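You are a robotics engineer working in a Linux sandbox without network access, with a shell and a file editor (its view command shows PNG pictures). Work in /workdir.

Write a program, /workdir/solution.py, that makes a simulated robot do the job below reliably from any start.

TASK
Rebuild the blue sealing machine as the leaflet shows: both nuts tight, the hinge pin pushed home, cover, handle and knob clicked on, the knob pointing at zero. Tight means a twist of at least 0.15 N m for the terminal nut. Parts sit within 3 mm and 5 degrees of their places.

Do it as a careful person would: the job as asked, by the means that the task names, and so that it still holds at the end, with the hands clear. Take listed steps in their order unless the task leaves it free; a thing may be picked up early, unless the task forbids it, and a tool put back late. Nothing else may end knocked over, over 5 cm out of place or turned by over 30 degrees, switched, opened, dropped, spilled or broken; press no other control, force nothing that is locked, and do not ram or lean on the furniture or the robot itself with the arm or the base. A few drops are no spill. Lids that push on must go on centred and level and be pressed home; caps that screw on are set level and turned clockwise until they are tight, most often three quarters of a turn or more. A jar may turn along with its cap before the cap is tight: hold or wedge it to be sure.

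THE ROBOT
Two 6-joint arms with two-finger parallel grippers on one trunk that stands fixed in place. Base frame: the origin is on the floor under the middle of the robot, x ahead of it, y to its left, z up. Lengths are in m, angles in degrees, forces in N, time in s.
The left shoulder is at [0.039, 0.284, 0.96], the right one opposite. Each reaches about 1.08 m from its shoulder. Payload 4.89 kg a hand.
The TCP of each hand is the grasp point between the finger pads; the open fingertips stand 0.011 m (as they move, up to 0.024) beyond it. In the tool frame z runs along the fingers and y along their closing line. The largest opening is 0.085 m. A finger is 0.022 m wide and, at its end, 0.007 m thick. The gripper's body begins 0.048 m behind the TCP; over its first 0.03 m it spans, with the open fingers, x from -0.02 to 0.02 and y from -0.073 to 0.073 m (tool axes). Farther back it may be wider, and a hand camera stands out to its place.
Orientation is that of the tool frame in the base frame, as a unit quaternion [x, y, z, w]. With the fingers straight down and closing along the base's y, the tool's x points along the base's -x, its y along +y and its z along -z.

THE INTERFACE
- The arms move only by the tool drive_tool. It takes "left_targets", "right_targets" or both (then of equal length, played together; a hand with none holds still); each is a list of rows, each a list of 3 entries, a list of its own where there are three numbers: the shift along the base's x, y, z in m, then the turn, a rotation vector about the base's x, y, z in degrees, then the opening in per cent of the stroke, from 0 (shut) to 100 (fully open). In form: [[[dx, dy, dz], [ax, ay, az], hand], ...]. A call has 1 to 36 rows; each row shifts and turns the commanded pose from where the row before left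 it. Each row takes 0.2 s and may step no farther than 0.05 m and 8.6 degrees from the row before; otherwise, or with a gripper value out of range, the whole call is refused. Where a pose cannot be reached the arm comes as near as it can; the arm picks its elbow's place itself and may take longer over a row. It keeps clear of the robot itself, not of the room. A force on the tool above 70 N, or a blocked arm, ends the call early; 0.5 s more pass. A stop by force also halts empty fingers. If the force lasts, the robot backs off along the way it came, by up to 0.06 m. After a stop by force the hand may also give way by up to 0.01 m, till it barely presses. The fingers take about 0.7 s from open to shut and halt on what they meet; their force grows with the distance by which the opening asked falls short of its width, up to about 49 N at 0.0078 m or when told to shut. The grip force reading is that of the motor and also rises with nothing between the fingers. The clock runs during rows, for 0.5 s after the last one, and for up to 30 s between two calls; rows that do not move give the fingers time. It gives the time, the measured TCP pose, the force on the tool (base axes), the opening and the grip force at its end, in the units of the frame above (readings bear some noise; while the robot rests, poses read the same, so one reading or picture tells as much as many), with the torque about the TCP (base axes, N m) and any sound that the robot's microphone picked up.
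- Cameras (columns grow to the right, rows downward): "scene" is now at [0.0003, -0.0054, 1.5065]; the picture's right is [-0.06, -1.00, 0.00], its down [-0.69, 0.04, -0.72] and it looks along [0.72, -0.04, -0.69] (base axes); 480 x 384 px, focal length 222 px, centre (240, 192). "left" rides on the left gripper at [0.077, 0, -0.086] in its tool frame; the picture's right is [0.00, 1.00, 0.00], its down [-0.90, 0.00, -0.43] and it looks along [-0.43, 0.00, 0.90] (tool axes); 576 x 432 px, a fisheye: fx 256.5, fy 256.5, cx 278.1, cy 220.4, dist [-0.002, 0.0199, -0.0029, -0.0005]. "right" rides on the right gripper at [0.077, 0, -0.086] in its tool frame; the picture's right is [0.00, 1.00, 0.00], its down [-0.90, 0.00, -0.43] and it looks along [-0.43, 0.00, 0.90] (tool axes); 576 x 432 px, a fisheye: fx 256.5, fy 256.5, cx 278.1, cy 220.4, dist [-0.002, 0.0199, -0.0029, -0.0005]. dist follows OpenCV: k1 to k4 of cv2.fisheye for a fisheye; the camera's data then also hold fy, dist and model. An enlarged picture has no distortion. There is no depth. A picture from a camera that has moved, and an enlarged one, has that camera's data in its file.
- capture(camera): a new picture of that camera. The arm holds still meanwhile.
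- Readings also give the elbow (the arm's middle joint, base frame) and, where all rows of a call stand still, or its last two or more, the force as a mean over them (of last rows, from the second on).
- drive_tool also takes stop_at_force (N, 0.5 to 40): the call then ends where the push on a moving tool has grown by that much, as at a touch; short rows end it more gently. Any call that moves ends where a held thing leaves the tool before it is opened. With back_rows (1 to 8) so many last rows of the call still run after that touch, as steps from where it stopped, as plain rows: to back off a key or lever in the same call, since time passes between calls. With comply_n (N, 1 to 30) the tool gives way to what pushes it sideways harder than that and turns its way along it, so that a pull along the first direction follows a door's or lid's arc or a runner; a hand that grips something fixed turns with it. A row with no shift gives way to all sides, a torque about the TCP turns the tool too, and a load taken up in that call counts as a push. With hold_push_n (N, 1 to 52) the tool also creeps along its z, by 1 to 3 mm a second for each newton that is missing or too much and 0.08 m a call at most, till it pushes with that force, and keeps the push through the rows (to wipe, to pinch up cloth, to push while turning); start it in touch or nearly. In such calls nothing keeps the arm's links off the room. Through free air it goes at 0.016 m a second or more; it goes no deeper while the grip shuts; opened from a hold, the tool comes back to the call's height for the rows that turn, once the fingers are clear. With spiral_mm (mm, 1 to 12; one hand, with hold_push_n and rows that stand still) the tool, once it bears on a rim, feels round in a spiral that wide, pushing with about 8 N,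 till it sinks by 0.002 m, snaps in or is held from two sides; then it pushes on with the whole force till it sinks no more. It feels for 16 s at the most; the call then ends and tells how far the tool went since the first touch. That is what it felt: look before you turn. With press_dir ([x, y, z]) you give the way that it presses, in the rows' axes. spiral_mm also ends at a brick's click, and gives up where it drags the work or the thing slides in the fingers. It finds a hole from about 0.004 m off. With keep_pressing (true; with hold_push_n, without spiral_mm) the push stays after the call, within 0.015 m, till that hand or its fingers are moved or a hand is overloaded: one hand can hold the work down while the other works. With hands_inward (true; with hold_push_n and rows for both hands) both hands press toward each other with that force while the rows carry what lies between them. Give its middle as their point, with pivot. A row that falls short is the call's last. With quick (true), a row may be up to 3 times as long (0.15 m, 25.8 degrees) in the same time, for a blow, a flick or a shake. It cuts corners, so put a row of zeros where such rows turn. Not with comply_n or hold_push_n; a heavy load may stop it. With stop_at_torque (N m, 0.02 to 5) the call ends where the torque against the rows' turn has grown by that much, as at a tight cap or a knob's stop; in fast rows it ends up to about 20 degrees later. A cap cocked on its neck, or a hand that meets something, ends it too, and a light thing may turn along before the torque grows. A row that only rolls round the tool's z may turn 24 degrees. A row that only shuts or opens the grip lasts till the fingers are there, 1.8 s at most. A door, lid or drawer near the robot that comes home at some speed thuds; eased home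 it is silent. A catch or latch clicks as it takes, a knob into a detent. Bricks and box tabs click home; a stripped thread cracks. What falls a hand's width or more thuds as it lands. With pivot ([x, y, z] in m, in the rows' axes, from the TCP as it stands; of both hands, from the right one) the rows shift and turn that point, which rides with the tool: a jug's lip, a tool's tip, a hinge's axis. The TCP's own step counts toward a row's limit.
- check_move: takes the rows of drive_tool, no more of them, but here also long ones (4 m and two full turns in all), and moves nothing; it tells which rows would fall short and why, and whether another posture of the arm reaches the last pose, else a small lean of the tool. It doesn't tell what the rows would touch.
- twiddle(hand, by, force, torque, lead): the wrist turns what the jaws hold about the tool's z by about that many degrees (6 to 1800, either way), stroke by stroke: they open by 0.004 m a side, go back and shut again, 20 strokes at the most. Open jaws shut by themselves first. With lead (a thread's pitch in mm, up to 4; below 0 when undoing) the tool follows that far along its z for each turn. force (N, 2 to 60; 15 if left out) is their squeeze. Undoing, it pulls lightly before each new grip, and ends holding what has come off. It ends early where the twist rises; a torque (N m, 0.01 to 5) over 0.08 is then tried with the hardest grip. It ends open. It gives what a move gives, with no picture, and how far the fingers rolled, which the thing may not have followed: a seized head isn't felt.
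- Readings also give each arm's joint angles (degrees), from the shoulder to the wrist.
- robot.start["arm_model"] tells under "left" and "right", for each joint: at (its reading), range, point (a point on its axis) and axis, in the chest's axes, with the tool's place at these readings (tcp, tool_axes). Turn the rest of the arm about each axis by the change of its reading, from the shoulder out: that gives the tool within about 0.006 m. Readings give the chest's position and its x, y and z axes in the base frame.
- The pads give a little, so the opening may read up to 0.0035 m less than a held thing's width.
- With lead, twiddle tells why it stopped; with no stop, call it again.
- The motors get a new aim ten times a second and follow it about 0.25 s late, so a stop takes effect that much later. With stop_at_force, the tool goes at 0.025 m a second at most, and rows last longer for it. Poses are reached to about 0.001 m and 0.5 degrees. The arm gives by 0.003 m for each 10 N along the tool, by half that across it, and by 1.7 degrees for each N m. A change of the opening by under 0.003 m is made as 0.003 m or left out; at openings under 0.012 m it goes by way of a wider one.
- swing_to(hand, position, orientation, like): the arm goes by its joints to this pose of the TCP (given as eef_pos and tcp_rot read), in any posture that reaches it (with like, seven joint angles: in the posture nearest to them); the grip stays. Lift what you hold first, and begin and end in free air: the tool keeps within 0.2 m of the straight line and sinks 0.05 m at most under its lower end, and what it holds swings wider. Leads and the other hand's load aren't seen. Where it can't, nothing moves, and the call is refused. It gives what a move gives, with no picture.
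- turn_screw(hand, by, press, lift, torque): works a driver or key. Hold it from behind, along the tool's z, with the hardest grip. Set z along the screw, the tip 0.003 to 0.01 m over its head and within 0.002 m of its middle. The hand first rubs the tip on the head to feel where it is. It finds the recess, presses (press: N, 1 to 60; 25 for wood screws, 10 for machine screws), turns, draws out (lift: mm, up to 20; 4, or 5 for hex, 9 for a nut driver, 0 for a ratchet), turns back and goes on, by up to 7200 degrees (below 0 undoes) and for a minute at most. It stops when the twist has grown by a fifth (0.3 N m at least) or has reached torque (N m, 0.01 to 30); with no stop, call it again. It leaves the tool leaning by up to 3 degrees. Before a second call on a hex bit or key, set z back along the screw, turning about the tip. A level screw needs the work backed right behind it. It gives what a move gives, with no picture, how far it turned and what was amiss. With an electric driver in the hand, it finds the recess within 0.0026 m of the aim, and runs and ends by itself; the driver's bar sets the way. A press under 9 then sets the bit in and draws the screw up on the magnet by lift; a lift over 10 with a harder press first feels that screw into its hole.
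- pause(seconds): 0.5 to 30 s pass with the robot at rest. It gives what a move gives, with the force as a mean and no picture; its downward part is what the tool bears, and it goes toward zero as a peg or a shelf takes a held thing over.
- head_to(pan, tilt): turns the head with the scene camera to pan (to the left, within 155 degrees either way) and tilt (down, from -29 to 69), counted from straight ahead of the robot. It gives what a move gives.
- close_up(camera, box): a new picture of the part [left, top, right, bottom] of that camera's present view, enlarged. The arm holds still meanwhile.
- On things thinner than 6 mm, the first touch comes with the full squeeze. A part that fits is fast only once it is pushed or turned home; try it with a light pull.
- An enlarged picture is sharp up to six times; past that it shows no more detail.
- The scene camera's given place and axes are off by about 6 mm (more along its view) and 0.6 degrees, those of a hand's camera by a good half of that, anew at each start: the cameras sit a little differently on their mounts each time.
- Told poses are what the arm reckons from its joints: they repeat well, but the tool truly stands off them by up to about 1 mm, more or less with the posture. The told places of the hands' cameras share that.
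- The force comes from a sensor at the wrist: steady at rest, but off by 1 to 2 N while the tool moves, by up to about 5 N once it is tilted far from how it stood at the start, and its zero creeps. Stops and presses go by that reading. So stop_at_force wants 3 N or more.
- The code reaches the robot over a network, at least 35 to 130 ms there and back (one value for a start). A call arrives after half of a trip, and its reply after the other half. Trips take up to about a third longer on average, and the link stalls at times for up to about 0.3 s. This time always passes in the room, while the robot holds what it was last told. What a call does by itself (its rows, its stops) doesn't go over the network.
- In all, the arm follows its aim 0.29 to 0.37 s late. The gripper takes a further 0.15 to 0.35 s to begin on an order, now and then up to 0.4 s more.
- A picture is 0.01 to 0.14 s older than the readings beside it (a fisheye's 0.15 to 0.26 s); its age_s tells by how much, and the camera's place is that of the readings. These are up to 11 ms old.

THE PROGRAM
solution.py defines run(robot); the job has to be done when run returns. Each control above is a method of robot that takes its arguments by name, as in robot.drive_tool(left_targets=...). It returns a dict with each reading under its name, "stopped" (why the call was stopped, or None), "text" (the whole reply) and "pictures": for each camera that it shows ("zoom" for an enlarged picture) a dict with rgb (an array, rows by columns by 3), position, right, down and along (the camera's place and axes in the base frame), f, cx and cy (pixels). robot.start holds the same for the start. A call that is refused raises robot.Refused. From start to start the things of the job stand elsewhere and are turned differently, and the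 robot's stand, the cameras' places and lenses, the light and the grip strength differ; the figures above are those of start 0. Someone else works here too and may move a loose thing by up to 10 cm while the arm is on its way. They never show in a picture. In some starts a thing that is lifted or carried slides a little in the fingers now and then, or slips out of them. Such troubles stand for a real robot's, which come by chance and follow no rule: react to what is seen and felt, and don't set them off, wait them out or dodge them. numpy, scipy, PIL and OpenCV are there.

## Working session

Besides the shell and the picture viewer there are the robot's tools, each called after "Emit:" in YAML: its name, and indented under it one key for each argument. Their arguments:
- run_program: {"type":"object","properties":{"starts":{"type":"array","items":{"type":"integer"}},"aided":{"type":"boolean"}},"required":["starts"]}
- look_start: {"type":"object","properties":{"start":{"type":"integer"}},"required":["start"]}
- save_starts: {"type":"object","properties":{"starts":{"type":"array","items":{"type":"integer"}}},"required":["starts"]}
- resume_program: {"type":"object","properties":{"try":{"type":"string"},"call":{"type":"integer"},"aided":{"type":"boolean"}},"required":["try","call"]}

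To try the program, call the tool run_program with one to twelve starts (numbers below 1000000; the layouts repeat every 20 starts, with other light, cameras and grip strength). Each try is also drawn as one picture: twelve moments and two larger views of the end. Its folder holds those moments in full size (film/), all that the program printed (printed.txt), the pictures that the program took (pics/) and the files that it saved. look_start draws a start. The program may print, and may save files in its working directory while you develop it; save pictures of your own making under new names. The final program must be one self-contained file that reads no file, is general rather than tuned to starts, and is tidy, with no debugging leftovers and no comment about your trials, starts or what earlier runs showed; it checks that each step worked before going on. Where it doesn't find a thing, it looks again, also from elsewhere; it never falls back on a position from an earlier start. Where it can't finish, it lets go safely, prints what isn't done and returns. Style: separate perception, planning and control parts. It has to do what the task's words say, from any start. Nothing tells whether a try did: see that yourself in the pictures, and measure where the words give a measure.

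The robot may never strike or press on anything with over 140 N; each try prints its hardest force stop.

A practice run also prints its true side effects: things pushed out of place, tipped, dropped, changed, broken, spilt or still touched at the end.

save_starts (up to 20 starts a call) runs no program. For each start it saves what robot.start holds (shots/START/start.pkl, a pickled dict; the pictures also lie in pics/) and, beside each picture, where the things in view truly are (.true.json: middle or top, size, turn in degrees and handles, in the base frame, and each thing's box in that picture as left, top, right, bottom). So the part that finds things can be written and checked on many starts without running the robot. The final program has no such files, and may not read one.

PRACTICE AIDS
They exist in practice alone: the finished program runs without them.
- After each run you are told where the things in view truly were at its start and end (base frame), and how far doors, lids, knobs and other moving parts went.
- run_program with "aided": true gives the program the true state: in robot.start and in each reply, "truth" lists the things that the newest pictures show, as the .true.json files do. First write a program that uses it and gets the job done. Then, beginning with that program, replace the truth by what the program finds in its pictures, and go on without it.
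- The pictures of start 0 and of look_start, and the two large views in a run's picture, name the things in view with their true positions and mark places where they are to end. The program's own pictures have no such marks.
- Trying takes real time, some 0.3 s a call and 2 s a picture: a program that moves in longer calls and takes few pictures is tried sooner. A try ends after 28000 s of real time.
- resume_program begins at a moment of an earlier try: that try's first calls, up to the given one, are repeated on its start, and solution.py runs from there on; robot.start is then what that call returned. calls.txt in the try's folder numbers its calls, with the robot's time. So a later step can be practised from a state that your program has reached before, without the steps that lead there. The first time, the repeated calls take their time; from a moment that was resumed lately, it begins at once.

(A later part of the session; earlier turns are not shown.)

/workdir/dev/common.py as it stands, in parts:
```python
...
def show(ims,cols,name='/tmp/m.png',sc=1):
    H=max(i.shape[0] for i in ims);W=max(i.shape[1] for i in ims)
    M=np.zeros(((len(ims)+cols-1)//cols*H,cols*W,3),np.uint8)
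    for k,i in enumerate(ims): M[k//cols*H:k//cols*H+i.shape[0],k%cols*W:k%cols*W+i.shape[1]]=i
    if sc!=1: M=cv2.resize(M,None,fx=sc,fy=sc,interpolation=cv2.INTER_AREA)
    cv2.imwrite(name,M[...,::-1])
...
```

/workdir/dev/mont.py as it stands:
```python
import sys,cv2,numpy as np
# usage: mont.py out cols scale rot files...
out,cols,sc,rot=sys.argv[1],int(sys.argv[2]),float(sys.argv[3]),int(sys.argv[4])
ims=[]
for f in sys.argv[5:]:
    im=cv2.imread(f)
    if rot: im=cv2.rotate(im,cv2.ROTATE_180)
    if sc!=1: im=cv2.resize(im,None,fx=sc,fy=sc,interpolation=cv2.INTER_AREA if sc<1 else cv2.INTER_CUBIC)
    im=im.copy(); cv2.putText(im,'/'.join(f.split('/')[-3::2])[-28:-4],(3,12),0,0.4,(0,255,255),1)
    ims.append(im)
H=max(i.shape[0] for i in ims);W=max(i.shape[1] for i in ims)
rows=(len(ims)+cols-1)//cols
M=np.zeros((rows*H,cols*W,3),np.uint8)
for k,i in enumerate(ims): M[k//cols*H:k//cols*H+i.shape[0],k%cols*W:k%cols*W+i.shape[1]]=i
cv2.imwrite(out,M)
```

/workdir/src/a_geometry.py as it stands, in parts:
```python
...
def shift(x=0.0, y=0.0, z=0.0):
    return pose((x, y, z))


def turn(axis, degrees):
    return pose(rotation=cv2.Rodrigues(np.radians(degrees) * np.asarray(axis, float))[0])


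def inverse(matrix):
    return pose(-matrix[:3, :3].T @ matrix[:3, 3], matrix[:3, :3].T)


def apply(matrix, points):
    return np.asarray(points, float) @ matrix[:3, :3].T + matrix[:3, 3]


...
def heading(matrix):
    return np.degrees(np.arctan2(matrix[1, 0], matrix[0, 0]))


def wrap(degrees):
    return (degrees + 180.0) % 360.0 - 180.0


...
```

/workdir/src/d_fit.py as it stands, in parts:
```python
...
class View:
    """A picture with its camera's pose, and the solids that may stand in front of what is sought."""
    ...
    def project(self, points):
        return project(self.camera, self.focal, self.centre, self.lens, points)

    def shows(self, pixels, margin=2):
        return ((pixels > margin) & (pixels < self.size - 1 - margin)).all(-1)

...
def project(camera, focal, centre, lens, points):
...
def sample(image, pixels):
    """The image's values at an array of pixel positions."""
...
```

```bash
cd /workdir && cat dev/x.py dev/e14.py dev/kin.py dev/common.py
```

```text
import pickle,os
np.set_printoptions(suppress=True,precision=2,linewidth=200)
U=np.r_[[1000]*3,[57.3]*3]
def overlay(view,solids,at,im=None,col=(255,0,0)):
    if im is None: im=view.rgb.copy()
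    e,px,n=seen_outline(view,solids,at,6)
    for p,w in zip(px,e.weights):
        if np.abs(p).max()<5000: cv2.circle(im,tuple(np.round(p*16).astype(int)),12,col if w>=.5 else (255,255,0),-1,cv2.LINE_AA,4)
    return im
def save(name,view,*items):
    im=None
    for k,(s,at) in enumerate(items): im=overlay(view,s,at,im,[(255,0,0),(0,255,0),(0,255,255)][k%3])
    cv2.imwrite(name+'.png',(view.rgb if im is None else im)[...,::-1])
def say(rig,h,tag,ref=None):
    r=rig.reading; T=rig.tool(h)
    p=(T[:3,3] if ref is None else apply(inverse(ref),T[:3,3]))*1000
    extra={k:v for k,v in r.items() if 'sound' in k or 'hear' in k}
    txt=[l for l in r['text'].split('\n') if not any(l.startswith(a) for a in('left_','right_','time','chest','head','truth',' ','left joints','right joints','stopped in'))]
    print('%s t=%.0f p=%s F=%s M=%s gap=%.1f gf=%.0f stop=%s %s'%(tag,r['time'],p,np.array(r[h+'_force']),np.array(r[h+'_torque']),rig.gap(h)*1000,r[h+'_grasp_force'],(r['stopped'] or '')[:60],' | '.join(txt)[:330]))
def truth_poses(robot):
    out={}
    for t in json.load(open('/workdir/shots/%d/pics/000_scene.true.json'%START))['things']:
        k=t['name'].split()[-1]
        if 'rest' in k: k=t['name']
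        if k in out: k+='2'
        out[k]=shift(t['centre'][0],t['centre'][1],t['foot_top_z'][0])@turn(Z,t['yaw'])
    return out
import json
START=int(os.getcwd().split('start')[-1].split('_')[0])%20 if 'start' in os.getcwd() else 0
def down(yaw,lean=0): return turn(Z,yaw)@FINGERS_DOWN@turn(Y,lean)
def over(rig,h,goal,z=0.90):
    T=rig.tool(h); a=T.copy(); a[2,3]=max(z,T[2,3]); b=goal.copy(); b[2,3]=max(z,goal[2,3])
    for g in (a,b,goal):
        if apart(rig.tool(h),g)[0]>.001 or g is goal:
            s=rig.line(h,g)
            if s: print('STOP',s)
def boot(robot):
    rig=Rig(robot); eyes=Eyes(rig)
    for h,s in (('left',1),('right',-1)): rig.line(h,shift(0.36,0.40*s,1.10)@FINGERS_DOWN)
    for h in HANDS:
        shots=[]
        for g in (FULL_GAP,.055):
            rig.set_gap(h,g); rig.rest(); shots.append(eyes.finger_sight(h))
        print(eyes.calibrate(h,shots),step_of(eyes.corrections[h])*U)
    return rig,eyes
def keep(rig,eyes,W,tag):
    pickle.dump((rig.openings,eyes.corrections,eyes.mounts,{k:dict(rgb=v.rgb,position=v.told[:3,3],right=v.told[:3,0],down=v.told[:3,1],along=v.told[:3,2],f=v.focal,cx=v.centre[0],cy=v.centre[1],dist=v.lens,model='fisheye' if v.lens is not None else None) for k,v in eyes.lenses.items()},{k:v for k,v in W.items() if k!='on'}),open('/tmp/state_%d_%s.pkl'%(START,tag),'wb'))
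def restore(robot,tag):
    op,cor,mo,le,W=pickle.load(open('/tmp/state_%d_%s.pkl'%(START,tag),'rb'))
    rig=Rig(robot); rig.openings=op; rig.reading={**rig.reading,'pictures':le}
    eyes=Eyes(rig); rig.rest(); eyes.corrections=cor; eyes.mounts=mo
    return rig,eyes,W
FLAT=lambda d,a: spread((d,d,1.0),(0.15,0.15,a))
def lookfit(rig,eyes,h,solids,at,belief,name,others=(),margin=0.012,reaches=(3,1.5,.7,.4),wide=False):
    v=eyes.wide(h) if wide else eyes.close(h,apply(at,corners_of(solids,margin)))
    v=v.behind(v.blinds+list(others))
    f=fit_shape([(v,solids)],at,belief,reaches)
    print(name,'d',step_of(inverse(at)@f.at)*U,'sup %.2f n %d'%(f.support,f.count))
    save(name,v,(solids,f.at)); return f.at
REF=[np.eye(4),np.eye(4)]
def TRACE(rig,h):
    f=lambda v,p:' '.join('%.*f'%(p,x) for x in v)
    print('    ',f(step_of(inverse(REF[0])@rig.tool(h)@REF[1])*U,1),'F',f(rig.force(h),0),'M',f(rig.reading[h+'_torque'],2),*rig.sounds)
LOG=[]
def shots(rig,eyes,h,regions,wide=False):
    vs=[]
    for r in ([None] if wide else [])+list(regions):
        vs.append(eyes.wide(h) if r is None else eyes.close(h,r))
        LOG.append(dict(pic=rig.reading['pictures'][h if r is None else 'zoom'],cor=eyes.corrections[h],T=rig.tool(h),gap=rig.gap(h),hand=h))
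    return vs
def fitv(vs,solids,at,belief,name,others=(),rng=((3,3,3),)):
    vs=[v.behind(v.blinds+list(others)) for v in vs]
    f=locate([(v,solids) for v in vs],at,belief,*rng)
    print(name,'d',step_of(inverse(at)@f.at)*U,'sup %.2f n %d'%(f.support,f.count))
    for k,v in enumerate(vs): save('%s%s'%(name,'abcd'[k]),v,(solids,f.at))
    for l in LOG[-len(vs):]: l.setdefault('fits',{})[name]=f.at
    return f.at
def fetch(rig,eyes,W,h,key,part,yaw,floor,width,spot=(0,0),squeeze=0.0,others=(),up=0.04):
    P=W[key]; G=lambda P:P@shift(spot[0]*MM,spot[1]*MM,floor*MM+fingertip(width*MM))@down(yaw)
    print('== fetch',key,'cam side',G(P)[:3,0])
    rig.set_gap(h,min(FULL_GAP,width*MM+0.025))
    over(rig,h,moved(G(P),Z*up)); rig.rest()
    P=fitv(shots(rig,eyes,h,[apply(P,corners_of(part.solids,.012))]),part.solids,P,spread((3,3,2),(.2,.2,2)),key+'_0',others)
    g=G(P); rig.line(h,moved(g,Z*0.012)); s=rig.line(h,g,stop_at_force=5)
    rig.set_gap(h,squeeze); say(rig,h,'shut',P); inhand=inverse(rig.tool(h))@P
    rig.line(h,moved(rig.tool(h),Z*0.03)); rig.rest()
    return inhand
def hover(rig,eyes,W,h,key,part,inhand,seat_,entry,probes,way=-Z,z=0.89):
    B=W['body']; G=lambda d:B@pose(-way*d)@seat_@inverse(inhand)
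    if z: over(rig,h,G(entry+0.008),z)
    else: rig.line(h,G(entry+0.008))
    rig.rest(); P=rig.tool(h)@inhand; probes=np.array(probes)*MM
    vs=shots(rig,eyes,h,[apply(P,p+grid(*[(-.025,.025)]*3)) for p in probes],True)
    P=fitv(vs,placed(part.solids,inhand),rig.tool(h),spread((2,.4,2),(.15,3,.4)),key+'_2',rng=((3,0,3),(0,2,0)))@inhand
    inhand=inverse(rig.tool(h))@P
    B=W['body']=fitv(vs,BODY,B,spread(2,.15),key+'_3',placed(part.solids,P)+W.get('on',[]))
    REF[:]=[B@seat_,inhand]
    rig.align(h,G(entry+0.003),B[:3,:3]@way,apply(inhand,probes)); rig.tare(h); TRACE(rig,h)
    W['inhand']=inhand; W['ref']=list(REF)
    return G
def release(rig,h,width,more=0.008,up=0.05):
    rig.set_gap(h,width*MM+more); rig.line(h,moved(rig.tool(h),Z*up)); rig.rest()
def check(rig,eyes,W,h,key,solids):
    S=REF[0]; vs=shots(rig,eyes,h,[apply(S,corners_of(solids,.02))],True)
    B=fitv(vs,BODY,W['body'],spread(2,.15),key+'_5',placed(solids,S)+W.get('on',[]))
    S=B@inverse(W['body'])@S; W['body']=B
    P=fitv(vs,solids,S,spread(3,2),key+'_4',placed(BODY,B)+W.get('on',[]))
    W['on']=W.get('on',[])+placed(solids,P); pickle.dump(LOG,open('log.pkl','wb'))
def run(robot):
    rig,eyes,W=restore(robot,'d'); h='right'; B=W['body']
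    W['on']=placed(KNOB,W['S'])+placed(COVER,B@PARTS['cover'].seats[0])+placed(STRIP,B@PARTS['strip'].seats[0])+placed(ARM,B@ARM_SEAT)
    rig.set_gap(h,.070)
    G=lambda z:B@shift(.110,.0068,z*MM+fingertip(.058))@down(0)
    over(rig,h,G(125),0.89); rig.rest()
    on=lambda B: placed(placed(KNOB,seat(*SHAFT,DECK))+placed(COVER,PARTS['cover'].seats[0])+placed(STRIP,PARTS['strip'].seats[0])+placed(ARM,ARM_SEAT)+placed(PIN,PARTS['pin'].seats[0]),B)
    vs=shots(rig,eyes,h,[apply(B,np.array([.11,.01,.09])+grid(*[(-.04,.04)]*3))],True)
    B=fitv(vs,BODY,B,spread(4,(.15,.15,2)),'b',on(B),((6,6,2),(0,0,1.5)))
    P=fitv(vs,PIN,B@PARTS['pin'].seats[0],spread((.5,3,.5),.5),'p',placed(BODY,B),((0,5,0),))
    REF[:]=[B,inverse(G(0))@B]
    rig.line(h,G(110)); rig.line(h,G(96.3),stop_at_force=4); rig.tare(h); TRACE(rig,h)
    for g in (.062,.058,.055,.052,.048):
        rig.set_gap(h,g); TRACE(rig,h); print(rig.gap(h),rig.reading[h+'_grasp_force'])
    rig.set_gap(h,.070); rig.line(h,G(125)); rig.rest()
    vs=shots(rig,eyes,h,[apply(B,np.array([.11,.01,.09])+grid(*[(-.04,.04)]*3))],True)
    B=W['body']=fitv(vs,BODY,B,spread(4,(.15,.15,2)),'b2',on(B),((3,3,2),(0,0,1)))
    P=fitv(vs,PIN,B@PARTS['pin'].seats[0],spread((.5,3,.5),.5),'p2',placed(BODY,B),((0,5,0),))
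    over(rig,h,shift(0.45,-0.40,1.0)@FINGERS_DOWN)
    h='left'; part=PARTS['handle']; W['on']=on(B)
    over(rig,h,shift(0.87,0.22,0.9)@down(77)); rig.line(h,shift(0.87,0.22,0.8)@down(77))
    t=[t for t in rig.call('capture',camera=h)['truth'] if 'handle' in t['name']][0]; print(t)
    W['handle']=shift(t['centre'][0],t['centre'][1],.73)@turn(Z,t['yaw'])
    inhand=fetch(rig,eyes,W,h,'handle',part,0,3,35.6)
    G=hover(rig,eyes,W,h,'handle',part,inhand,part.seats[0]@turn(Z,180),0.0065,[(25,0,5),(-25,0,5)])
    A=fitv([View(l['pic'],l['cor'],eyes.own_blinds(h)) for l in LOG[-3:]],ARM,W['body']@ARM_SEAT,spread(1,(.3,.3,1)),'a',placed(HANDLE,LOG[-1]['T']@W['inhand']),((2,2,0),(0,0,1)))
    REF[0]=A@seat(np.mean(PEGS),0,35.6)@turn(Z,180)
    rig.align(h,REF[0]@shift(0,0,.009)@inverse(REF[1]),-Z,apply(REF[1],[(.018,0,0),(-.018,0,0)]))
    rig.press(h,-Z,25,0.014)
    release(rig,h,35.6); check(rig,eyes,W,h,'handle',HANDLE)
class Kinematics:
    """Closed-form joint angles of one arm, elbow up and wrist as at the start."""

    def __init__(self, start, hand):
        model = start["arm_model"][hand]
        points = np.array(model["point"]) + start["chest position"]
        axes = np.array(model["axis"])
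        tcp = np.array(model["tcp"]) + start["chest position"]
        across = axes[1]
        in_plane = lambda v: np.linalg.norm(v - (v @ across) * across)
        self.base = points[0]
        self.side = -axes[0][2]
        self.upper = in_plane(points[3] - points[1])
        self.fore = in_plane(points[4] - points[3])
        self.offset = (points[5] - self.base) @ across
        self.neck = abs((tcp - points[5]) @ axes[5])
        self.hand = abs((tcp - points[5]) @ axes[6])
        self.limits = np.delete(np.array(model["range"]), 2, axis=0)

    def solve(self, tool):
        along = tool[:3, 2]
        wrist = tool[:3, 3] - self.hand * along - self.base
        radius = np.hypot(wrist[0], wrist[1])
        if radius < 2 * abs(self.offset):
            return None
        pan = np.arctan2(wrist[1], wrist[0]) - np.arcsin(self.offset / radius)
        ahead = np.array([np.cos(pan), np.sin(pan), 0.0])
        across = np.array([-ahead[1], ahead[0], 0.0])
        neck = unit(np.cross(along, across))
        end = wrist - self.neck * neck
        out, up = end @ ahead, end[2]
        cosine = (out ** 2 + up ** 2 - self.upper ** 2 - self.fore ** 2) / (2 * self.upper * self.fore)
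        if abs(cosine) >= 1:
            return None
        elbow = np.arccos(cosine)
        lift = np.arctan2(out, up) - np.arctan2(self.fore * np.sin(elbow), self.upper + self.fore * cosine)
        pitch = lift + elbow + np.pi / 2 - np.arctan2(neck @ ahead, neck[2])
        swing = np.arccos(-self.side * (along @ across))
        roll = self.side * np.arctan2(-(tool[:3, 1] @ neck), -(tool[:3, 0] @ neck))
        return np.degrees([-self.side * pan, lift, elbow, pitch, swing, roll])
import pickle,sys,glob,json,time,os
for f in sorted(glob.glob('/workdir/src/*.py')): exec(compile(open(f).read(),f,'exec'))
np.set_printoptions(suppress=True,precision=2,linewidth=200)
def overlay(view,solids,at,sc=1,im=None,col=(255,0,0)):
    if im is None: im=cv2.resize(view.rgb,None,fx=sc,fy=sc,interpolation=cv2.INTER_CUBIC)
    e,px,n=seen_outline(view,solids,at,5)
    for p,w in zip(px,e.weights):
        if np.abs(p).max()<5000: cv2.circle(im,tuple(np.round(((p+.5)*sc-.5)*16).astype(int)),12,col if w>=.5 else (255,255,0),-1,cv2.LINE_AA,4)
    return im
def show(ims,cols,name='/tmp/m.png',sc=1):
    H=max(i.shape[0] for i in ims);W=max(i.shape[1] for i in ims)
    M=np.zeros(((len(ims)+cols-1)//cols*H,cols*W,3),np.uint8)
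    for k,i in enumerate(ims): M[k//cols*H:k//cols*H+i.shape[0],k%cols*W:k%cols*W+i.shape[1]]=i
    if sc!=1: M=cv2.resize(M,None,fx=sc,fy=sc,interpolation=cv2.INTER_AREA)
    cv2.imwrite(name,M[...,::-1])
def loadpic(f):
    p=json.load(open(f[:-4]+'.json')); p['rgb']=cv2.imread(f)[...,::-1].copy(); return p
def tip_of(gap): return 0.011+np.sqrt(0.0575**2-(0.037-(0.0853-gap)/2)**2)-0.044
def rough_blinds(gap):
    g=gap*500; t=tip_of(gap)*1000; out=[box((-30,30),(-45,45),(-120,-48),'black')]
    for s in (-1,1):
        out+=[box((-12,12),sorted((s*(g-1),s*(g+9))),(t-40,t+1),'black'),box((-14,14),sorted((s*(g+3),s*(g+18))),(t-50,t-14),'black'),box((-20,20),sorted((s*(g-3),s*(g+32))),(-70,t-38),'black')]
    return out
def logtool(l): return pose(l['pos'],Rotation.from_quat(l['quat']).as_matrix())
def bundle(groups,model,P,B,mount,free,reaches,mount_sig=(5,.6),view_sig=(.3,.03),B_sig=(20,3),psig=3,blinds=rough_blinds,verbose=True):
    """groups: list of lists of log entries sharing a pose. P dict of params (mm); mount: hand->4x4 camera-frame correction"""
    P=dict(P); P0=dict(P); names=list(free); nP=len(names); G=len(groups)
    dv=[np.eye(4) for g in groups]; mount=dict(mount); B0=B.copy(); m0=dict(mount)
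    views=[[View(l['pic'],None,placed(blinds(l['gap']),logtool(l))) for l in g] for g in groups]
    for reach in reaches:
        S=model(P); Sd=[model({**P,n:P[n]+.01}) for n in names]
        N=nP+6+12+6*G; H=np.zeros((N,N)); r=np.zeros(N); st=[]
        for gi,g in enumerate(groups):
            h=g[0]['hand']; hi=HANDS.index(h)
            for v in views[gi]:
                v.camera=v.told@mount[h]@dv[gi]
                m=match_edges(v,S,B,reach)
                if len(m.points)<5: continue
                e=m.errors(B); J=np.zeros((len(e),N)); JB=m.slopes(B); J[:,nP:nP+6]=JB
                cam=v.camera.copy()
                for k in range(6):
                    v.camera=cam@nudge(np.eye(6)[k]*1e-5); d=(m.errors(B)-e)/1e-5
                    J[:,nP+6+6*hi+k]=d; J[:,nP+18+6*gi+k]=d
                v.camera=cam; pts=m.points.copy()
                for k in range(nP):
                    q=pts.copy()
                    for o in np.unique(m.owners):
                        a,b=S[o],Sd[k][o]; w=m.owners==o
                        q[w]=apply(b.at,apply(inverse(a.at),pts[w])/a.half*b.half)
                    m.points=q; J[:,k]=(m.errors(B)-e)/.01
                m.points=pts
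                sc=max(.6*reach/v.pixel_size(B[:3,3]),1.2)
                w=m.weights*np.maximum(1-(e/1.6/sc)**2,0)**2
                st.append((w.sum(),m.worth.sum(),(w*e*e).sum())); w=w/(4*sc*sc)
                H+=J.T@(J*w[:,None]); r-=J.T@(e*w)
        def prior(i,info,cur):
            n=len(cur); H[i:i+n,i:i+n]+=info; r[i:i+n]-=info@cur
        if nP: prior(0,np.eye(nP)/psig**2,np.array([P[n]-P0[n] for n in names]))
        prior(nP,spread(*B_sig),step_of(inverse(B0)@B))
        for hi,h in enumerate(HANDS): prior(nP+6+6*hi,spread(*mount_sig),step_of(inverse(m0[h])@mount[h]))
        for gi in range(G): prior(nP+18+6*gi,spread(*view_sig),step_of(dv[gi]))
        x=np.linalg.solve(H,r)
        for k,n in enumerate(names): P[n]+=x[k]
        B=B@nudge(x[nP:nP+6])
        for hi,h in enumerate(HANDS): mount[h]=mount[h]@nudge(x[nP+6+6*hi:][:6])
        for gi in range(G): dv[gi]=dv[gi]@nudge(x[nP+18+6*gi:][:6])
    st=np.sum(st,0); sd=np.sqrt(np.diag(np.linalg.inv(H)))
    if verbose:
        print('support %.2f rms %.2f px'%(st[0]/st[1],np.sqrt(st[2]/st[0])))
        print(' '.join('%s=%.2f(%.2f)'%(n,P[n],sd[k]) for k,n in enumerate(names)))
    return P,B,mount,dv,views
U=np.r_[[1000]*3,[57.3]*3]
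```

Emit:
resume_program:
  try: "024_start0"
  call: 309
  aided: true

```text
start 0: the program ran to its end; ended at 429 s after 61 calls; force stops 0; side effects: none; picture: runs/025_start0/film.png
truly, at the start (base frame, m): sealing machine body middle [0.792, -0.039, 0.781], turned -85.0 degrees; insulating bar middle [0.679, 0.139, 0.736], turned -93.0 degrees; heating strip middle [0.66, -0.048, 0.748], turned -93.0 degrees; pressing arm middle [0.7, -0.304, 0.751], turned -88.0 degrees; hinge pin middle [0.777, -0.258, 0.755], turned -110.0 degrees; terminal nut middle [0.802, 0.303, 0.736], turned -9.0 degrees; terminal nut middle [0.795, 0.145, 0.736], turned 72.0 degrees; strip cover middle [0.715, 0.279, 0.738], turned -115.0 degrees; arm handle middle [0.886, 0.225, 0.737], turned 77.0 degrees; timer knob middle [0.914, -0.321, 0.738], turned -123.0 degrees; strip rest middle [0.66, -0.048, 0.738], turned -93.0 degrees; pin rest middle [0.777, -0.259, 0.743], turned -110.0 degrees
truly, at the end (base frame, m): sealing machine body middle [0.794, -0.04, 0.781], turned -84.0 degrees; heating strip middle [0.807, -0.011, 0.793], turned -84.0 degrees; pressing arm middle [0.81, -0.037, 0.816], turned -84.0 degrees; hinge pin middle [0.816, -0.148, 0.822], turned -84.0 degrees; terminal nut middle [0.802, 0.303, 0.736], turned -9.0 degrees; terminal nut middle [0.795, 0.145, 0.736], turned 72.0 degrees; strip cover middle [0.807, -0.012, 0.787], turned -84.0 degrees; arm handle middle [0.95, 0.299, 0.737], turned 76.0 degrees; timer knob middle [0.76, -0.013, 0.787], turned -85.0 degrees; leaflet middle [0.988, -0.045, 0.863], turned -91.0 degrees; strip rest middle [0.66, -0.048, 0.738], turned -93.0 degrees; pin rest middle [0.777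, -0.259, 0.743], turned -110.0 degrees; year block middle [0.735, -0.487, 0.753], turned -89.0 degrees; month block middle [0.736, -0.542, 0.753], turned -89.0 degrees; day block middle [0.79, -0.487, 0.753], turned -89.0 degrees; type board middle [0.763, -0.542, 0.734], turned -89.0 degrees
b d [-0.35  0.66  0.51 -0.1  -0.02  1.85] sup 0.74 n 218
p d [-0.77  0.24 -0.57  0.06  0.    0.24] sup 0.57 n 93
     0.3 -0.3 95.7 0.1 -0.2 -0.0 F -0 -0 0 M -0.09 0.07 0.01
     0.3 -0.3 95.7 0.1 -0.2 -0.0 F 0 0 -0 M -0.10 0.08 0.00
0.0615 0.1
     0.3 0.3 96.1 0.2 -0.2 -0.0 F 2 1 0 M -0.13 -0.04 -0.01
0.0581 1.0
     0.3 0.7 95.4 0.2 -0.2 -0.0 F 4 0 0 M -0.13 0.07 0.05
0.0571 11.1
     0.4 0.5 95.7 0.2 -0.2 -0.0 F 2 -1 2 M -0.15 0.21 -0.14
0.0568 23.3
     0.7 -0.4 95.5 0.2 -0.3 -0.3 F 0 -3 -2 M 0.10 -0.02 -0.19
0.0568 48.1
b2 d [ 0.51 -0.95  0.12 -0.06  0.01 -0.52] sup 0.76 n 203
p2 d [-0.14  0.34 -0.48  0.28  0.   -0.1 ] sup 0.51 n 92
{'name': 'arm handle', 'centre': [0.925, 0.266, 0.737], 'size': [0.068, 0.036, 0.015], 'yaw': 76.0, 'tilt': 0, 'foot_top_z': [0.73, 0.745]}
== fetch handle cam side [-0.24 -0.97 -0.  ]
handle_0 d [-3.24 -3.   -1.25  0.01  0.01 -0.42] sup 0.10 n 183
shut t=403 p=[-0.11 -0.51 39.85] F=[-1.6  0.  10.1] M=[ 0.09 -0.08  0.01] gap=0.0 gf=39 stop= 
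handle_2 d [ 0.62  0.05 -0.03  0.    0.87  0.05] sup 0.09 n 270
handle_3 d [-2.36  1.1   1.1   0.01  0.01  0.02] sup 0.99 n 37
      align 1 [0.02 0.05 0.3 ]
     -0.0 0.0 9.8 0.1 -0.1 -0.1 F 0 -0 -0 M -0.03 -0.10 0.00
a d [ 0.   -0.52  1.13  0.03  0.03  0.22] sup 0.96 n 52
      align 0 [ 0.04  0.18 -0.2 ]
     0.3 0.1 6.6 0.2 -0.1 -0.3 F -0 0 0 M -0.10 -0.16 0.00
     0.4 0.1 4.7 0.2 -0.1 -0.3 F -0 0 0 M -0.09 -0.16 0.00
     0.4 0.1 2.8 -0.0 -0.1 -0.3 F -0 0 0 M -0.12 -0.14 0.01
     0.3 -0.2 0.5 -0.0 -0.1 -0.3 F -0 1 1 M -0.16 -0.13 0.00
     0.1 -0.1 -1.4 0.2 -0.1 -0.3 F 0 -0 0 M -0.04 -0.11 0.01
     0.3 -0.0 -3.4 0.2 -0.1 -0.3 F -0 0 0 M -0.08 -0.15 0.01
     0.4 -0.0 -5.6 0.2 -0.1 -0.3 F 0 0 1 M -0.05 -0.10 0.01
handle_5 d [-0.17 -0.01  0.06  0.    0.    0.01] sup 0.99 n 38
handle_4 d [-0.21 -2.52  1.9   0.09 -1.35  0.57] sup 0.13 n 200
```

```bash
cd /workdir && cat dev/e13.py dev/e12.py; tail -60 runs/024_start0/printed.txt | cut -c1-150; python3 dev/mont.py /tmp/m.png 2 1 0 runs/025_start0/ba.png runs/025_start0/bb.png runs/025_start0/p2a.png runs/025_start0/p2b.png
```

```text
def run(robot):
    rig,eyes,W=restore(robot,'c'); h='right'; B=W['body']
    W['on']=placed(KNOB,W['S'])+placed(COVER,B@PARTS['cover'].seats[0])+placed(STRIP,B@PARTS['strip'].seats[0])+placed(ARM,B@ARM_SEAT)
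    part=PARTS['pin']; W['pin'][2,3]=0.7545
    inhand=fetch(rig,eyes,W,h,'pin',part,90,-7.5,16,spot=(0,-26))
    G=hover(rig,eyes,W,h,'pin',part,inhand,part.seats[0],0.0457,[(0,30,0),(0,-20,0)],way=Y)
    way=W['body'][:3,1]
    rig.press(h,way,24,0.055)
    release(rig,h,16); check(rig,eyes,W,h,'pin',PIN)
    keep(rig,eyes,W,'d'); print('kept')
    over(rig,h,shift(0.45,-0.40,1.0)@FINGERS_DOWN)
    h='left'; part=PARTS['handle']; B=W['body']
    inhand=fetch(rig,eyes,W,h,'handle',part,0,3,35.6)
    G=hover(rig,eyes,W,h,'handle',part,inhand,part.seats[0]@turn(Z,180),0.0065,[(25,0,5),(-25,0,5)])
    rig.press(h,-Z,25,0.014)
    release(rig,h,35.6); check(rig,eyes,W,h,'handle',HANDLE)
def run(robot):
    rig,eyes,W=restore(robot,'b'); h='left'; REF[:]=W['ref']; rig.openings[h]=0
    def nutyaw(): return [(t['yaw'],t['centre'][2]) for t in rig.call('capture',camera=h)['truth'] if 'nut' in t['name'] and t['centre'][2]>.78]
    print(nutyaw())
    for k in range(14):
        rig.play(h,[rig.tool(h)@turn(Z,3.0)]); TRACE(rig,h)
        if k%4==3: print(nutyaw())
        if rig.reading[h+'_torque'][2]>.35: break
    print(nutyaw())
== fetch pin cam side [-0.94  0.34 -0.  ]
pin_0 d [ 1.68 -0.05  0.03  0.04 -0.    0.12] sup 0.78 n 126
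shut t=298 p=[ -0.17 -26.18  16.99] F=[0.1 0.5 0.5] M=[-0.07 -0.01 -0.01] gap=15.6 gf=48 stop= 
pin_2 d [-0.45  0.12 -0.09 -0.01  1.94 -0.4 ] sup 0.81 n 313
pin_3 d [-0.16  0.63 -0.15  0.05 -0.04 -0.  ] sup 0.44 n 192
      align 4 [-0.01 -0.15 -0.15]
     0.1 -48.8 -0.2 -0.0 -0.2 0.0 F 0 0 -0 M 0.09 0.00 -0.01
     0.4 -46.5 -0.4 -0.0 -0.2 0.0 F 0 0 0 M 0.05 0.03 -0.02
     -0.1 -45.2 -0.4 -0.1 -0.2 0.0 F -2 0 -0 M -0.03 0.00 -0.02
     0.3 -44.1 -0.2 -0.2 -0.4 0.0 F -4 0 -0 M -0.05 0.10 -0.02
     -0.0 -42.9 -0.8 -0.2 -0.2 -0.1 F -6 -1 1 M -0.07 0.03 -0.10
     0.2 -41.0 -0.5 -0.3 -0.3 -0.1 F -6 -1 1 M -0.08 0.08 -0.12
     0.1 -38.6 -0.6 -0.2 -0.4 -0.1 F -6 -2 2 M 0.03 0.01 -0.10
     0.5 -36.7 -0.3 -0.3 -0.2 0.0 F -6 -0 1 M 0.01 0.05 -0.01
     0.2 -34.7 -0.4 -0.3 -0.3 0.0 F -6 -1 0 M -0.02 0.04 -0.06
     0.2 -32.4 0.0 -0.3 -0.3 0.0 F -6 -2 0 M 0.05 0.11 -0.08
     0.4 -30.1 -0.3 -0.2 -0.2 0.0 F -6 -0 0 M 0.04 0.10 0.01
     0.2 -28.9 -0.3 -0.3 -0.3 -0.1 F -6 -1 0 M -0.02 0.14 -0.07
     0.2 -27.0 -0.2 -0.3 -0.2 0.0 F -6 0 -0 M 0.00 0.12 -0.01
     0.2 -24.8 0.0 -0.3 -0.3 -0.1 F -6 -1 1 M 0.06 0.07 -0.03
     -0.1 -22.1 -0.3 -0.2 -0.4 0.0 F -6 -1 2 M -0.04 0.07 -0.06
     0.1 -20.4 0.1 -0.5 -0.3 -0.1 F -6 -1 0 M -0.04 0.13 -0.08
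     0.0 -18.2 -0.1 -0.3 -0.2 0.0 F -6 -2 2 M 0.01 0.02 -0.07
     0.2 -17.3 0.1 -0.5 -0.2 0.0 F -6 -0 0 M 0.03 0.16 0.01
     -0.1 -14.6 0.1 -0.5 -0.3 0.0 F -7 -1 -1 M 0.01 0.10 -0.03
     -0.0 -12.7 -0.0 -0.5 -0.2 0.1 F -6 1 -0 M 0.05 0.13 0.03
     0.0 -11.0 0.1 -0.5 -0.2 0.1 F -6 0 -0 M 0.09 0.17 0.03
     -0.1 -9.1 0.3 -0.4 -0.4 0.1 F -7 -1 1 M 0.00 0.12 -0.02
     -0.2 -6.6 -0.0 -0.5 -0.2 0.1 F -6 1 -1 M 0.05 0.15 0.01
     0.2 -4.9 0.2 -0.5 -0.3 0.0 F -7 -2 -0 M 0.07 0.16 -0.01
     -0.1 -3.3 0.4 -0.5 -0.2 0.0 F -6 0 -0 M 0.16 0.17 0.02
     -0.1 -0.4 0.4 -0.5 -0.3 0.0 F -8 -2 0 M 0.07 0.14 0.01
     0.0 0.6 0.2 -0.6 -0.2 0.1 F -10 -0 3 M 0.06 0.22 0.04
     0.4 2.5 0.4 -0.7 -0.3 0.1 F -10 -3 2 M 0.02 0.24 0.03
     0.6 4.1 0.4 -0.7 -0.3 0.1 F -10 -2 2 M -0.03 0.23 0.05
     0.8 6.2 0.6 -0.6 -0.3 0.3 F -10 -2 1 M 0.01 0.07 0.12
pin_5 d [ 1.89  1.89 -0.53  0.01  0.01  0.08] sup 0.39 n 220
pin_4 d [-0.88  5.09  0.05 -0.58 -0.    0.15] sup 0.97 n 44
kept
== fetch handle cam side [-0.22 -0.97 -0.  ]
handle_0 d [-0.46 -1.26 -0.72 -0.   -0.   -0.08] sup 0.03 n 178
shut t=365 p=[ 0.2   0.17 27.02] F=[-0.9  0.4  0.2] M=[-0.07 -0.14  0.  ] gap=0.0 gf=39 stop= 
handle_2 d [ 1.85  0.18  2.92 -0.01  7.   -0.24] sup 0.25 n 260
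handle_3 d [-1.71 -0.    1.95  0.01  0.02  0.05] sup 0.44 n 34
      align 0 [-0.19  0.16 -0.25]
     0.2 0.1 9.7 0.0 -0.0 0.2 F -0 -0 0 M -0.05 -0.08 -0.02
     0.3 0.3 7.0 0.0 -0.0 0.2 F -0 -0 0 M -0.04 -0.11 -0.02
     0.2 0.1 4.8 0.0 -0.0 0.2 F -0 0 0 M -0.10 -0.11 -0.01
     0.3 0.2 3.1 0.0 -0.0 0.2 F -0 -0 0 M -0.02 -0.11 -0.01
     0.3 0.1 1.2 0.0 -0.0 0.2 F 0 -1 1 M -0.01 -0.08 -0.01
     0.3 -0.0 -0.9 0.0 -0.0 0.2 F -0 0 0 M -0.12 -0.14 0.00
     0.0 0.0 -2.1 0.0 -0.0 0.2 F -0 -1 2 M -0.06 -0.11 0.00
     -0.2 -0.1 -4.5 0.0 -0.0 0.2 F -1 -1 1 M -0.08 -0.18 -0.01
handle_5 d [ 0.02 -0.45 -0.17  0.01  0.    0.08] sup 0.48 n 36
handle_4 d [-0.54 -3.85 -2.43 -0.39 -1.43  1.47] sup 0.27 n 179
```

View /tmp/m.png

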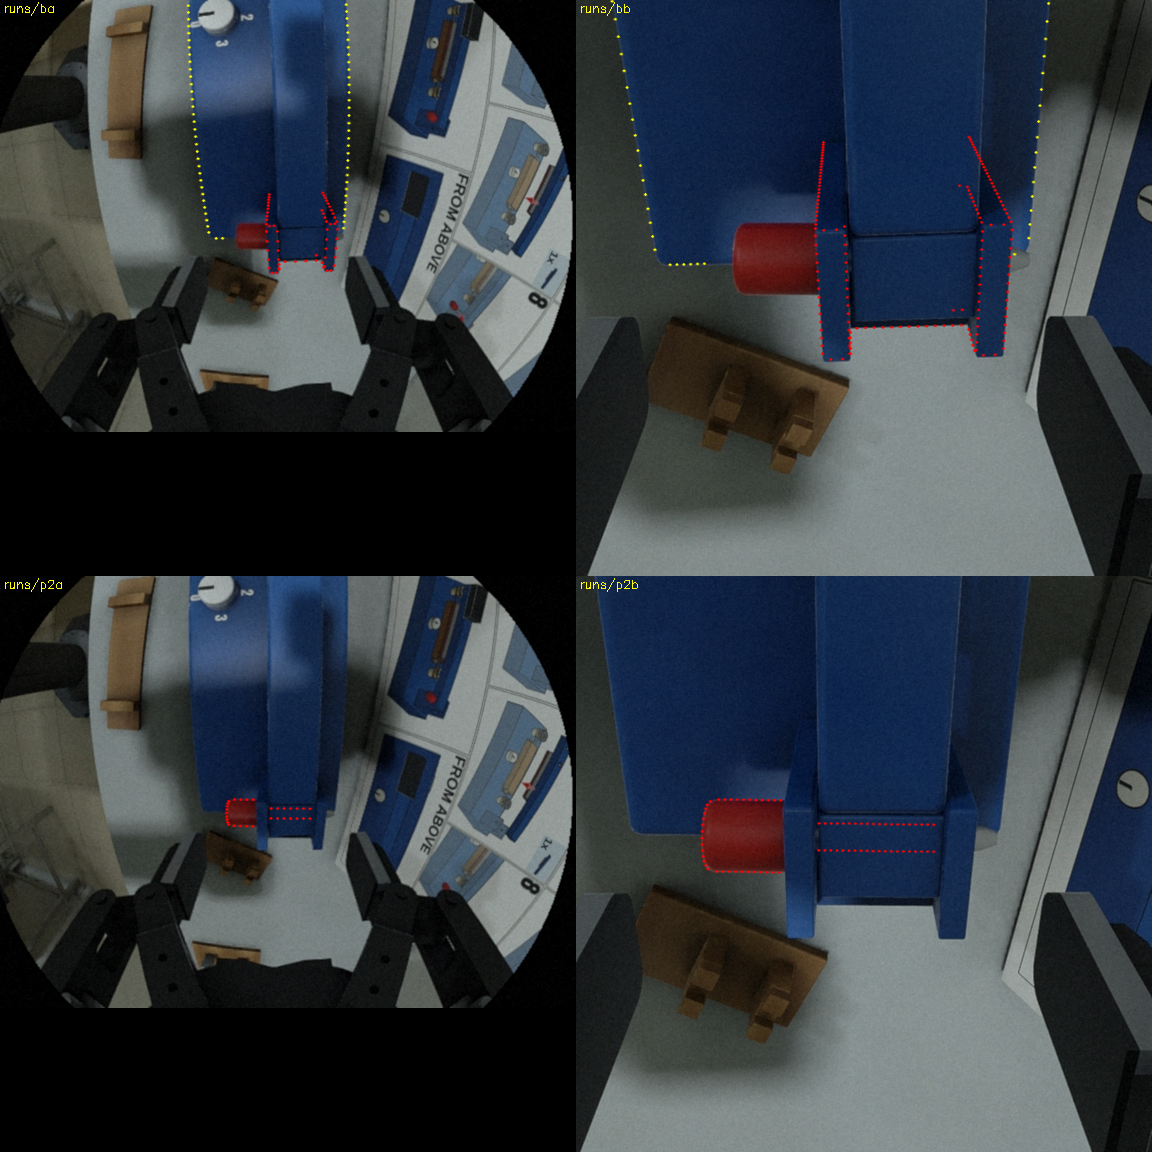

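View /workdir/runs/025_start0/film.png

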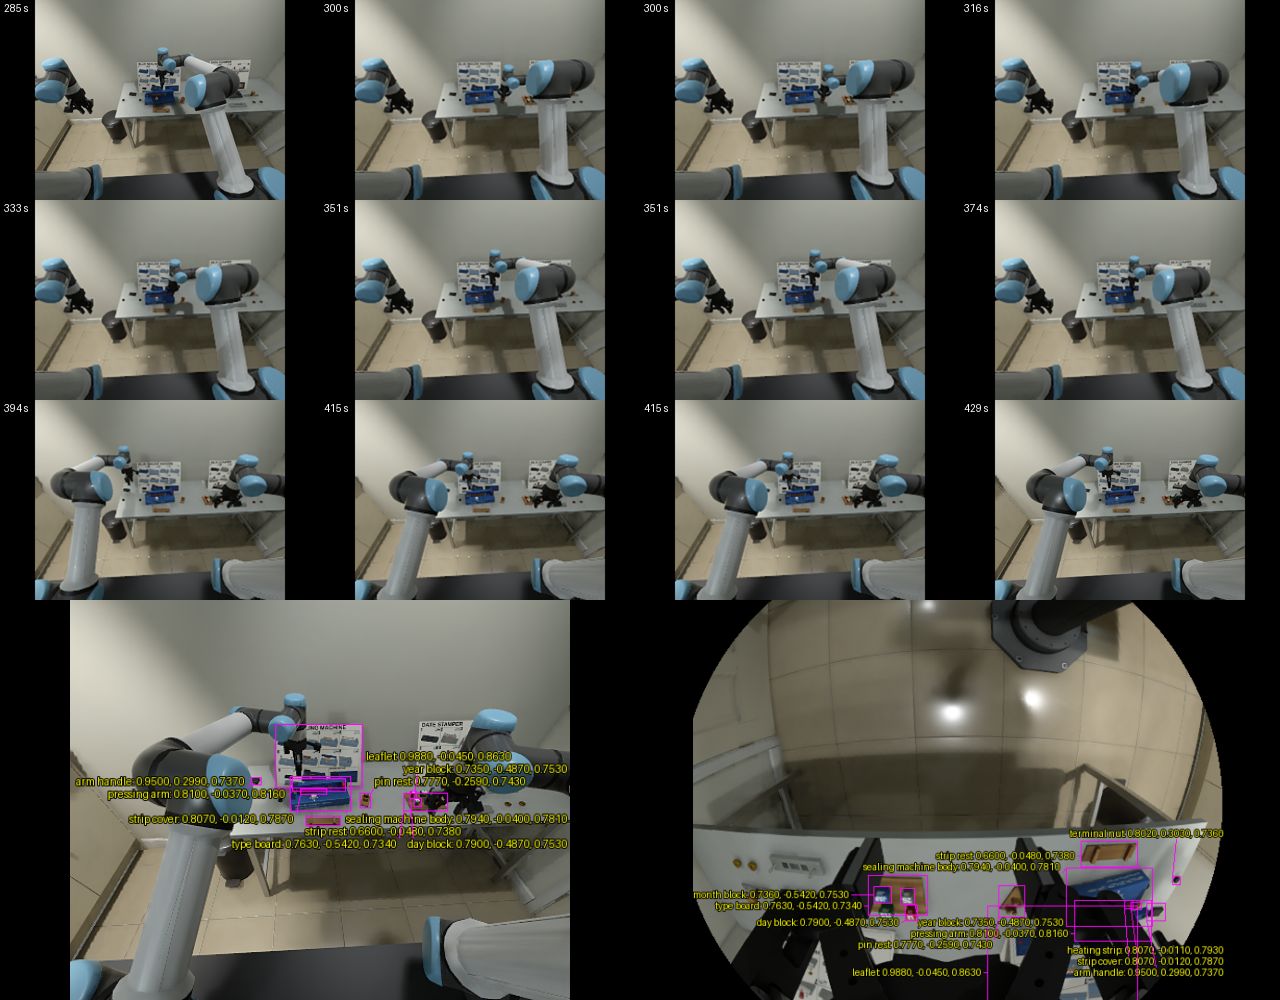

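```bash
cd /workdir
cat dev/e6.py; python3 - <<'E'
import pickle
L=pickle.load(open('/workdir/runs/008_start3/log.pkl','rb'))
print(type(L), L.keys() if isinstance(L,dict) else len(L))
for k,v in (L.items() if isinstance(L,dict) else []):
    print(k,type(v), (len(v) if hasattr(v,'__len__') else ''))
print([ (p['rgb'].shape,p['f']) for p in L['scene']])
E
```

```text
def run(robot):
    x=X_(robot); log=dict(cal=[],scene=[])
    for h,s in (('left',1),('right',-1)):
        x.go(h,[0.36,0.40*s,1.10],DOWN)
    for op in (100,65):
        x.last=robot.drive_tool(left_targets=[[[0,0,0],[0,0,0],op]]*4,right_targets=[[[0,0,0],[0,0,0],op]]*4)
        x.last=r=robot.pause(seconds=0.6)
        for h in HANDS:
            w=125 if op==100 else 95
            o=robot.close_up(camera=h,box=[278-w,230,278+w,350])
            log['cal'].append(dict(hand=h,pic=o['pictures']['zoom'],pos=r[h+'_eef_pos'],quat=r[h+'_tcp_rot'],gap=r[h+'_finger_gap']))
    o=robot.capture(camera='scene'); log['full']=o['pictures']['scene']; v=View(o['pictures']['scene'])
    T={t['name']:t for t in robot.start['truth']}
    b=T['sealing machine body']; B=shift(b['centre'][0],b['centre'][1],0.73)@turn(Z,b['yaw'])
    if B[:3,1]@B[:3,3]<0: B=B@turn(Z,180)
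    for k in (0,-1,1):
        P=apply(B,[[k*0.3+a,c,0] for a in (-.19,.19) for c in (-.27,.24)]); px=v.project(P)
        lo,hi=np.maximum(px.min(0),0),np.minimum(px.max(0),v.size)
        o=robot.close_up(camera='scene',box=[int(lo[0]),int(lo[1]),int(hi[0]),int(hi[1])]); log['scene'].append(o['pictures']['zoom']); 
        for t in o['truth']: T[t['name']+('%.3f'%t['centre'][0] if 'nut' in t['name'] else '')]=t
    log['T']=T
    pickle.dump(log,open('log.pkl','wb'))
<class 'dict'> dict_keys(['cal', 'scene', 'full', 'T'])
cal <class 'list'> 4
scene <class 'list'> 3
full <class 'dict'> 9
T <class 'dict'> 16
[((384, 480, 3), 1030.8), ((384, 480, 3), 952.5), ((384, 480, 3), 1011.4)]
```

```bash
cd /workdir && cat > /tmp/r.py <<'E'
exec(open('/workdir/dev/common.py').read())
ims=[]
for s in range(10):
    L=pickle.load(open('runs/008_start%d/log.pkl'%s,'rb'))
    xs=np.arange(1.2,0.4,-.003); ys=np.arange(.65,-.85,-.003)
    P=np.stack(list(np.meshgrid(xs,ys,indexing='ij'))+[np.full((len(xs),len(ys)),.735)],-1)
    im=np.zeros(P.shape,np.uint8)
    for p in [L['full']]+L['scene']:
        v=View(p); px=v.project(P); ok=v.shows(px); im[ok]=sample(v.rgb,px)[ok]
    ims.append(im)
show(ims,3)
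E
python3 /tmp/r.py
```

```text
(no output)
```

View /tmp/m.png

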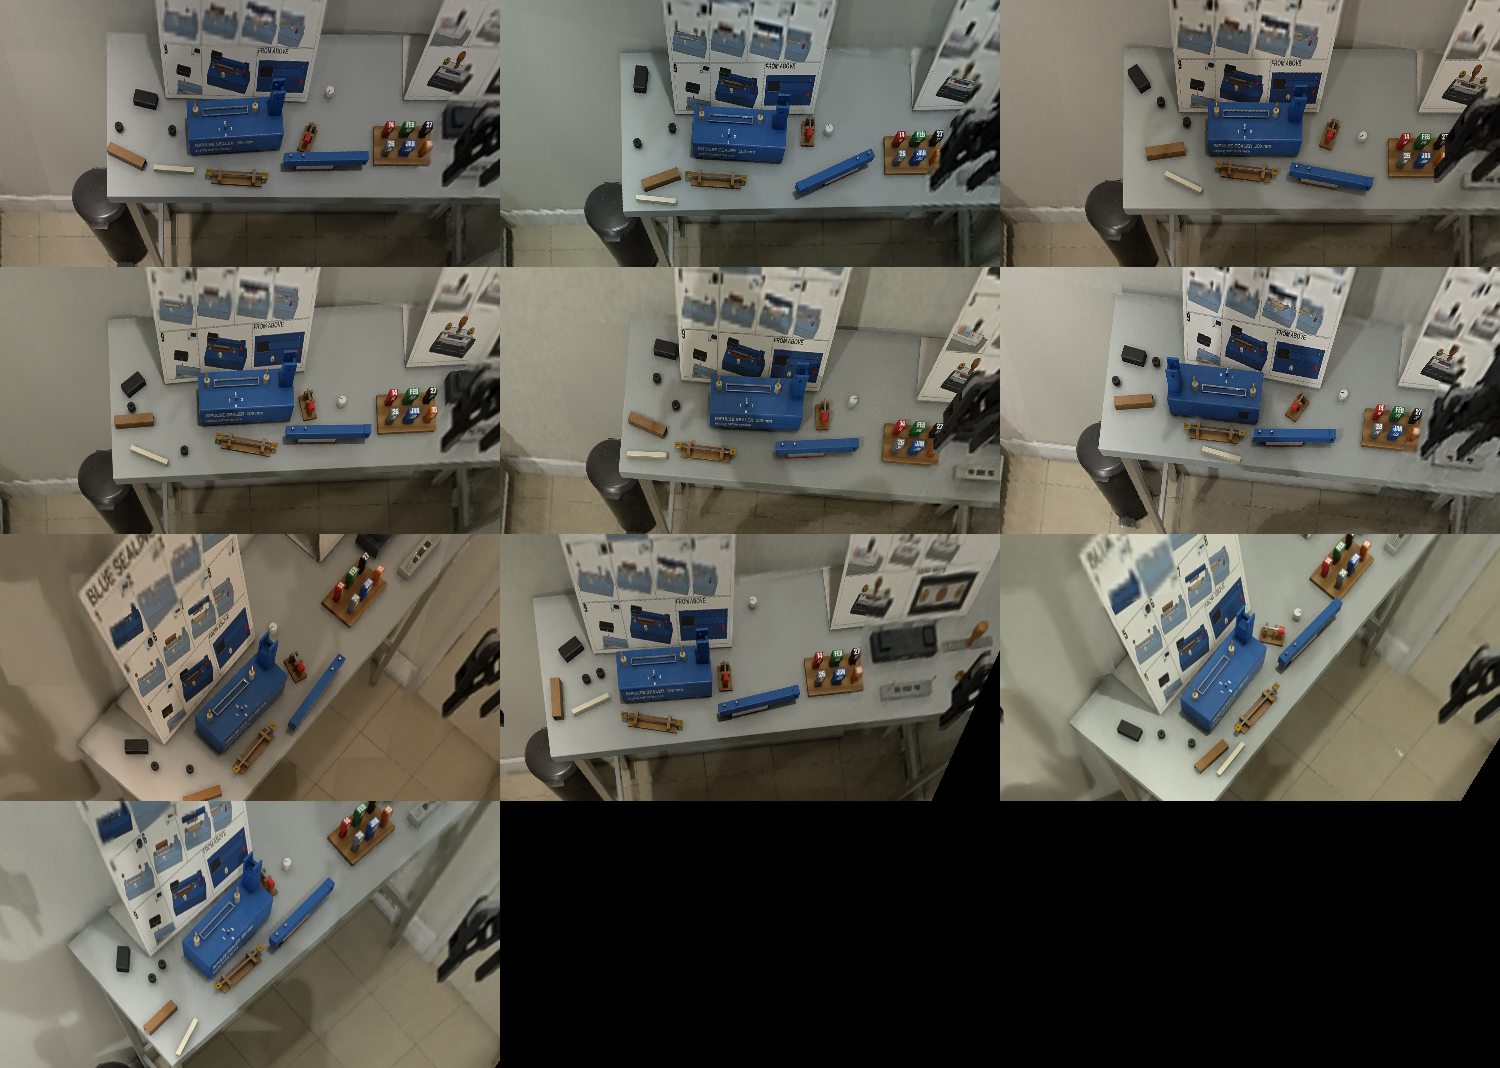

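```bash
cd /workdir && cat > /tmp/r.py <<'E'
exec(open('/workdir/dev/common.py').read())
names=set()
for s in range(20):
    T=json.load(open('shots/%d/pics/000_scene.true.json'%s))['things']
    if s<10: T=T+list(pickle.load(open('runs/008_start%d/log.pkl'%s,'rb'))['T'].values())
    for t in T: names.add((t['name'],tuple(t['size']),tuple(t['foot_top_z'])))
    g=lambda n:[t for t in T if n in t['name']]
    b=g('machine body')[0]; ls=g('leaflet')
    if not ls: print(s,'no leaflet'); continue
    l=min(ls,key=lambda t:np.hypot(t['centre'][0]-b['centre'][0],t['centre'][1]-b['centre'][1]))
    yaw=l['yaw']; L=shift(*l['centre'][:2],.73)@turn(Z,yaw)
    if L[:3,1]@L[:3,3]<0: L=L@turn(Z,180)
    rel=lambda t:'(%4.0f %4.0f %4.0f)'%(*(apply(inverse(L),t['centre'])[:2]*1000),wrap(t['yaw']-heading(L)))
    print(s,'L %.2f %.2f %.0f'%(*L[:2,3],heading(L)),'B',rel(b),*[n[0]+rel(g(n)[0]) for n in ('knob','handle','hinge pin','type board') if g(n)],*{'L2'+rel(t) for t in ls if t['centre']!=l['centre']})
for n in sorted({n[0]:n for n in names}.values()): print(n)
E
python3 /tmp/r.py
```

```text
0 no leaflet
1 no leaflet
2 L 0.97 -0.10 -90 B (  13 -172   -1) k( 338 -177  -58) h(-330    2  -56) h( 241 -167  -20)
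3 no leaflet
4 no leaflet
5 no leaflet
6 L 0.79 0.10 -40 B (  17 -200   -4) k( 259 -122  -96) h(-270  -37  130) h( 218 -247  -21)
7 no leaflet
8 L 0.88 0.10 -40 B ( -25 -184    2) k( 283 -218   38) h(-308  -58  104) h( 187 -201   28)
9 L 0.95 0.10 -49 B (   6 -203    5) k( 276 -169 -138) h(-275  -50 -136) h( 189 -170   -3)
10 no leaflet
11 no leaflet
12 no leaflet
13 no leaflet
14 L 0.81 0.11 -38 B ( -32 -180   -1) k( 315 -297  164) h(-319  -53  137) h( 149 -189   -2)
15 no leaflet
16 no leaflet
17 no leaflet
18 no leaflet
19 no leaflet
('arm handle', (0.068, 0.036, 0.015), (0.73, 0.745))
('day block', (0.022, 0.021, 0.031), (0.738, 0.769))
('heating strip', (0.184, 0.016, 0.004), (0.746, 0.75))
('hinge pin', (0.016, 0.064, 0.016), (0.746, 0.764))
('insulating bar', (0.12, 0.014, 0.012), (0.73, 0.742))
('leaflet', (0.42, 0.193, 0.265), (0.73, 0.995))
('month block', (0.031, 0.021, 0.031), (0.738, 0.769))
('pin rest', (0.04, 0.075, 0.027), (0.73, 0.757))
('pressing arm', (0.242, 0.026, 0.042), (0.73, 0.772))
('sealing machine body', (0.27, 0.11, 0.103), (0.73, 0.833))
('strip cover', (0.116, 0.027, 0.016), (0.73, 0.746))
('strip rest', (0.15, 0.04, 0.016), (0.73, 0.746))
('terminal nut', (0.023, 0.023, 0.013), (0.73, 0.743))
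('timer knob', (0.024, 0.024, 0.016), (0.73, 0.746))
('type board', (0.17, 0.115, 0.008), (0.73, 0.738))
('year block', (0.022, 0.021, 0.031), (0.738, 0.769))
```

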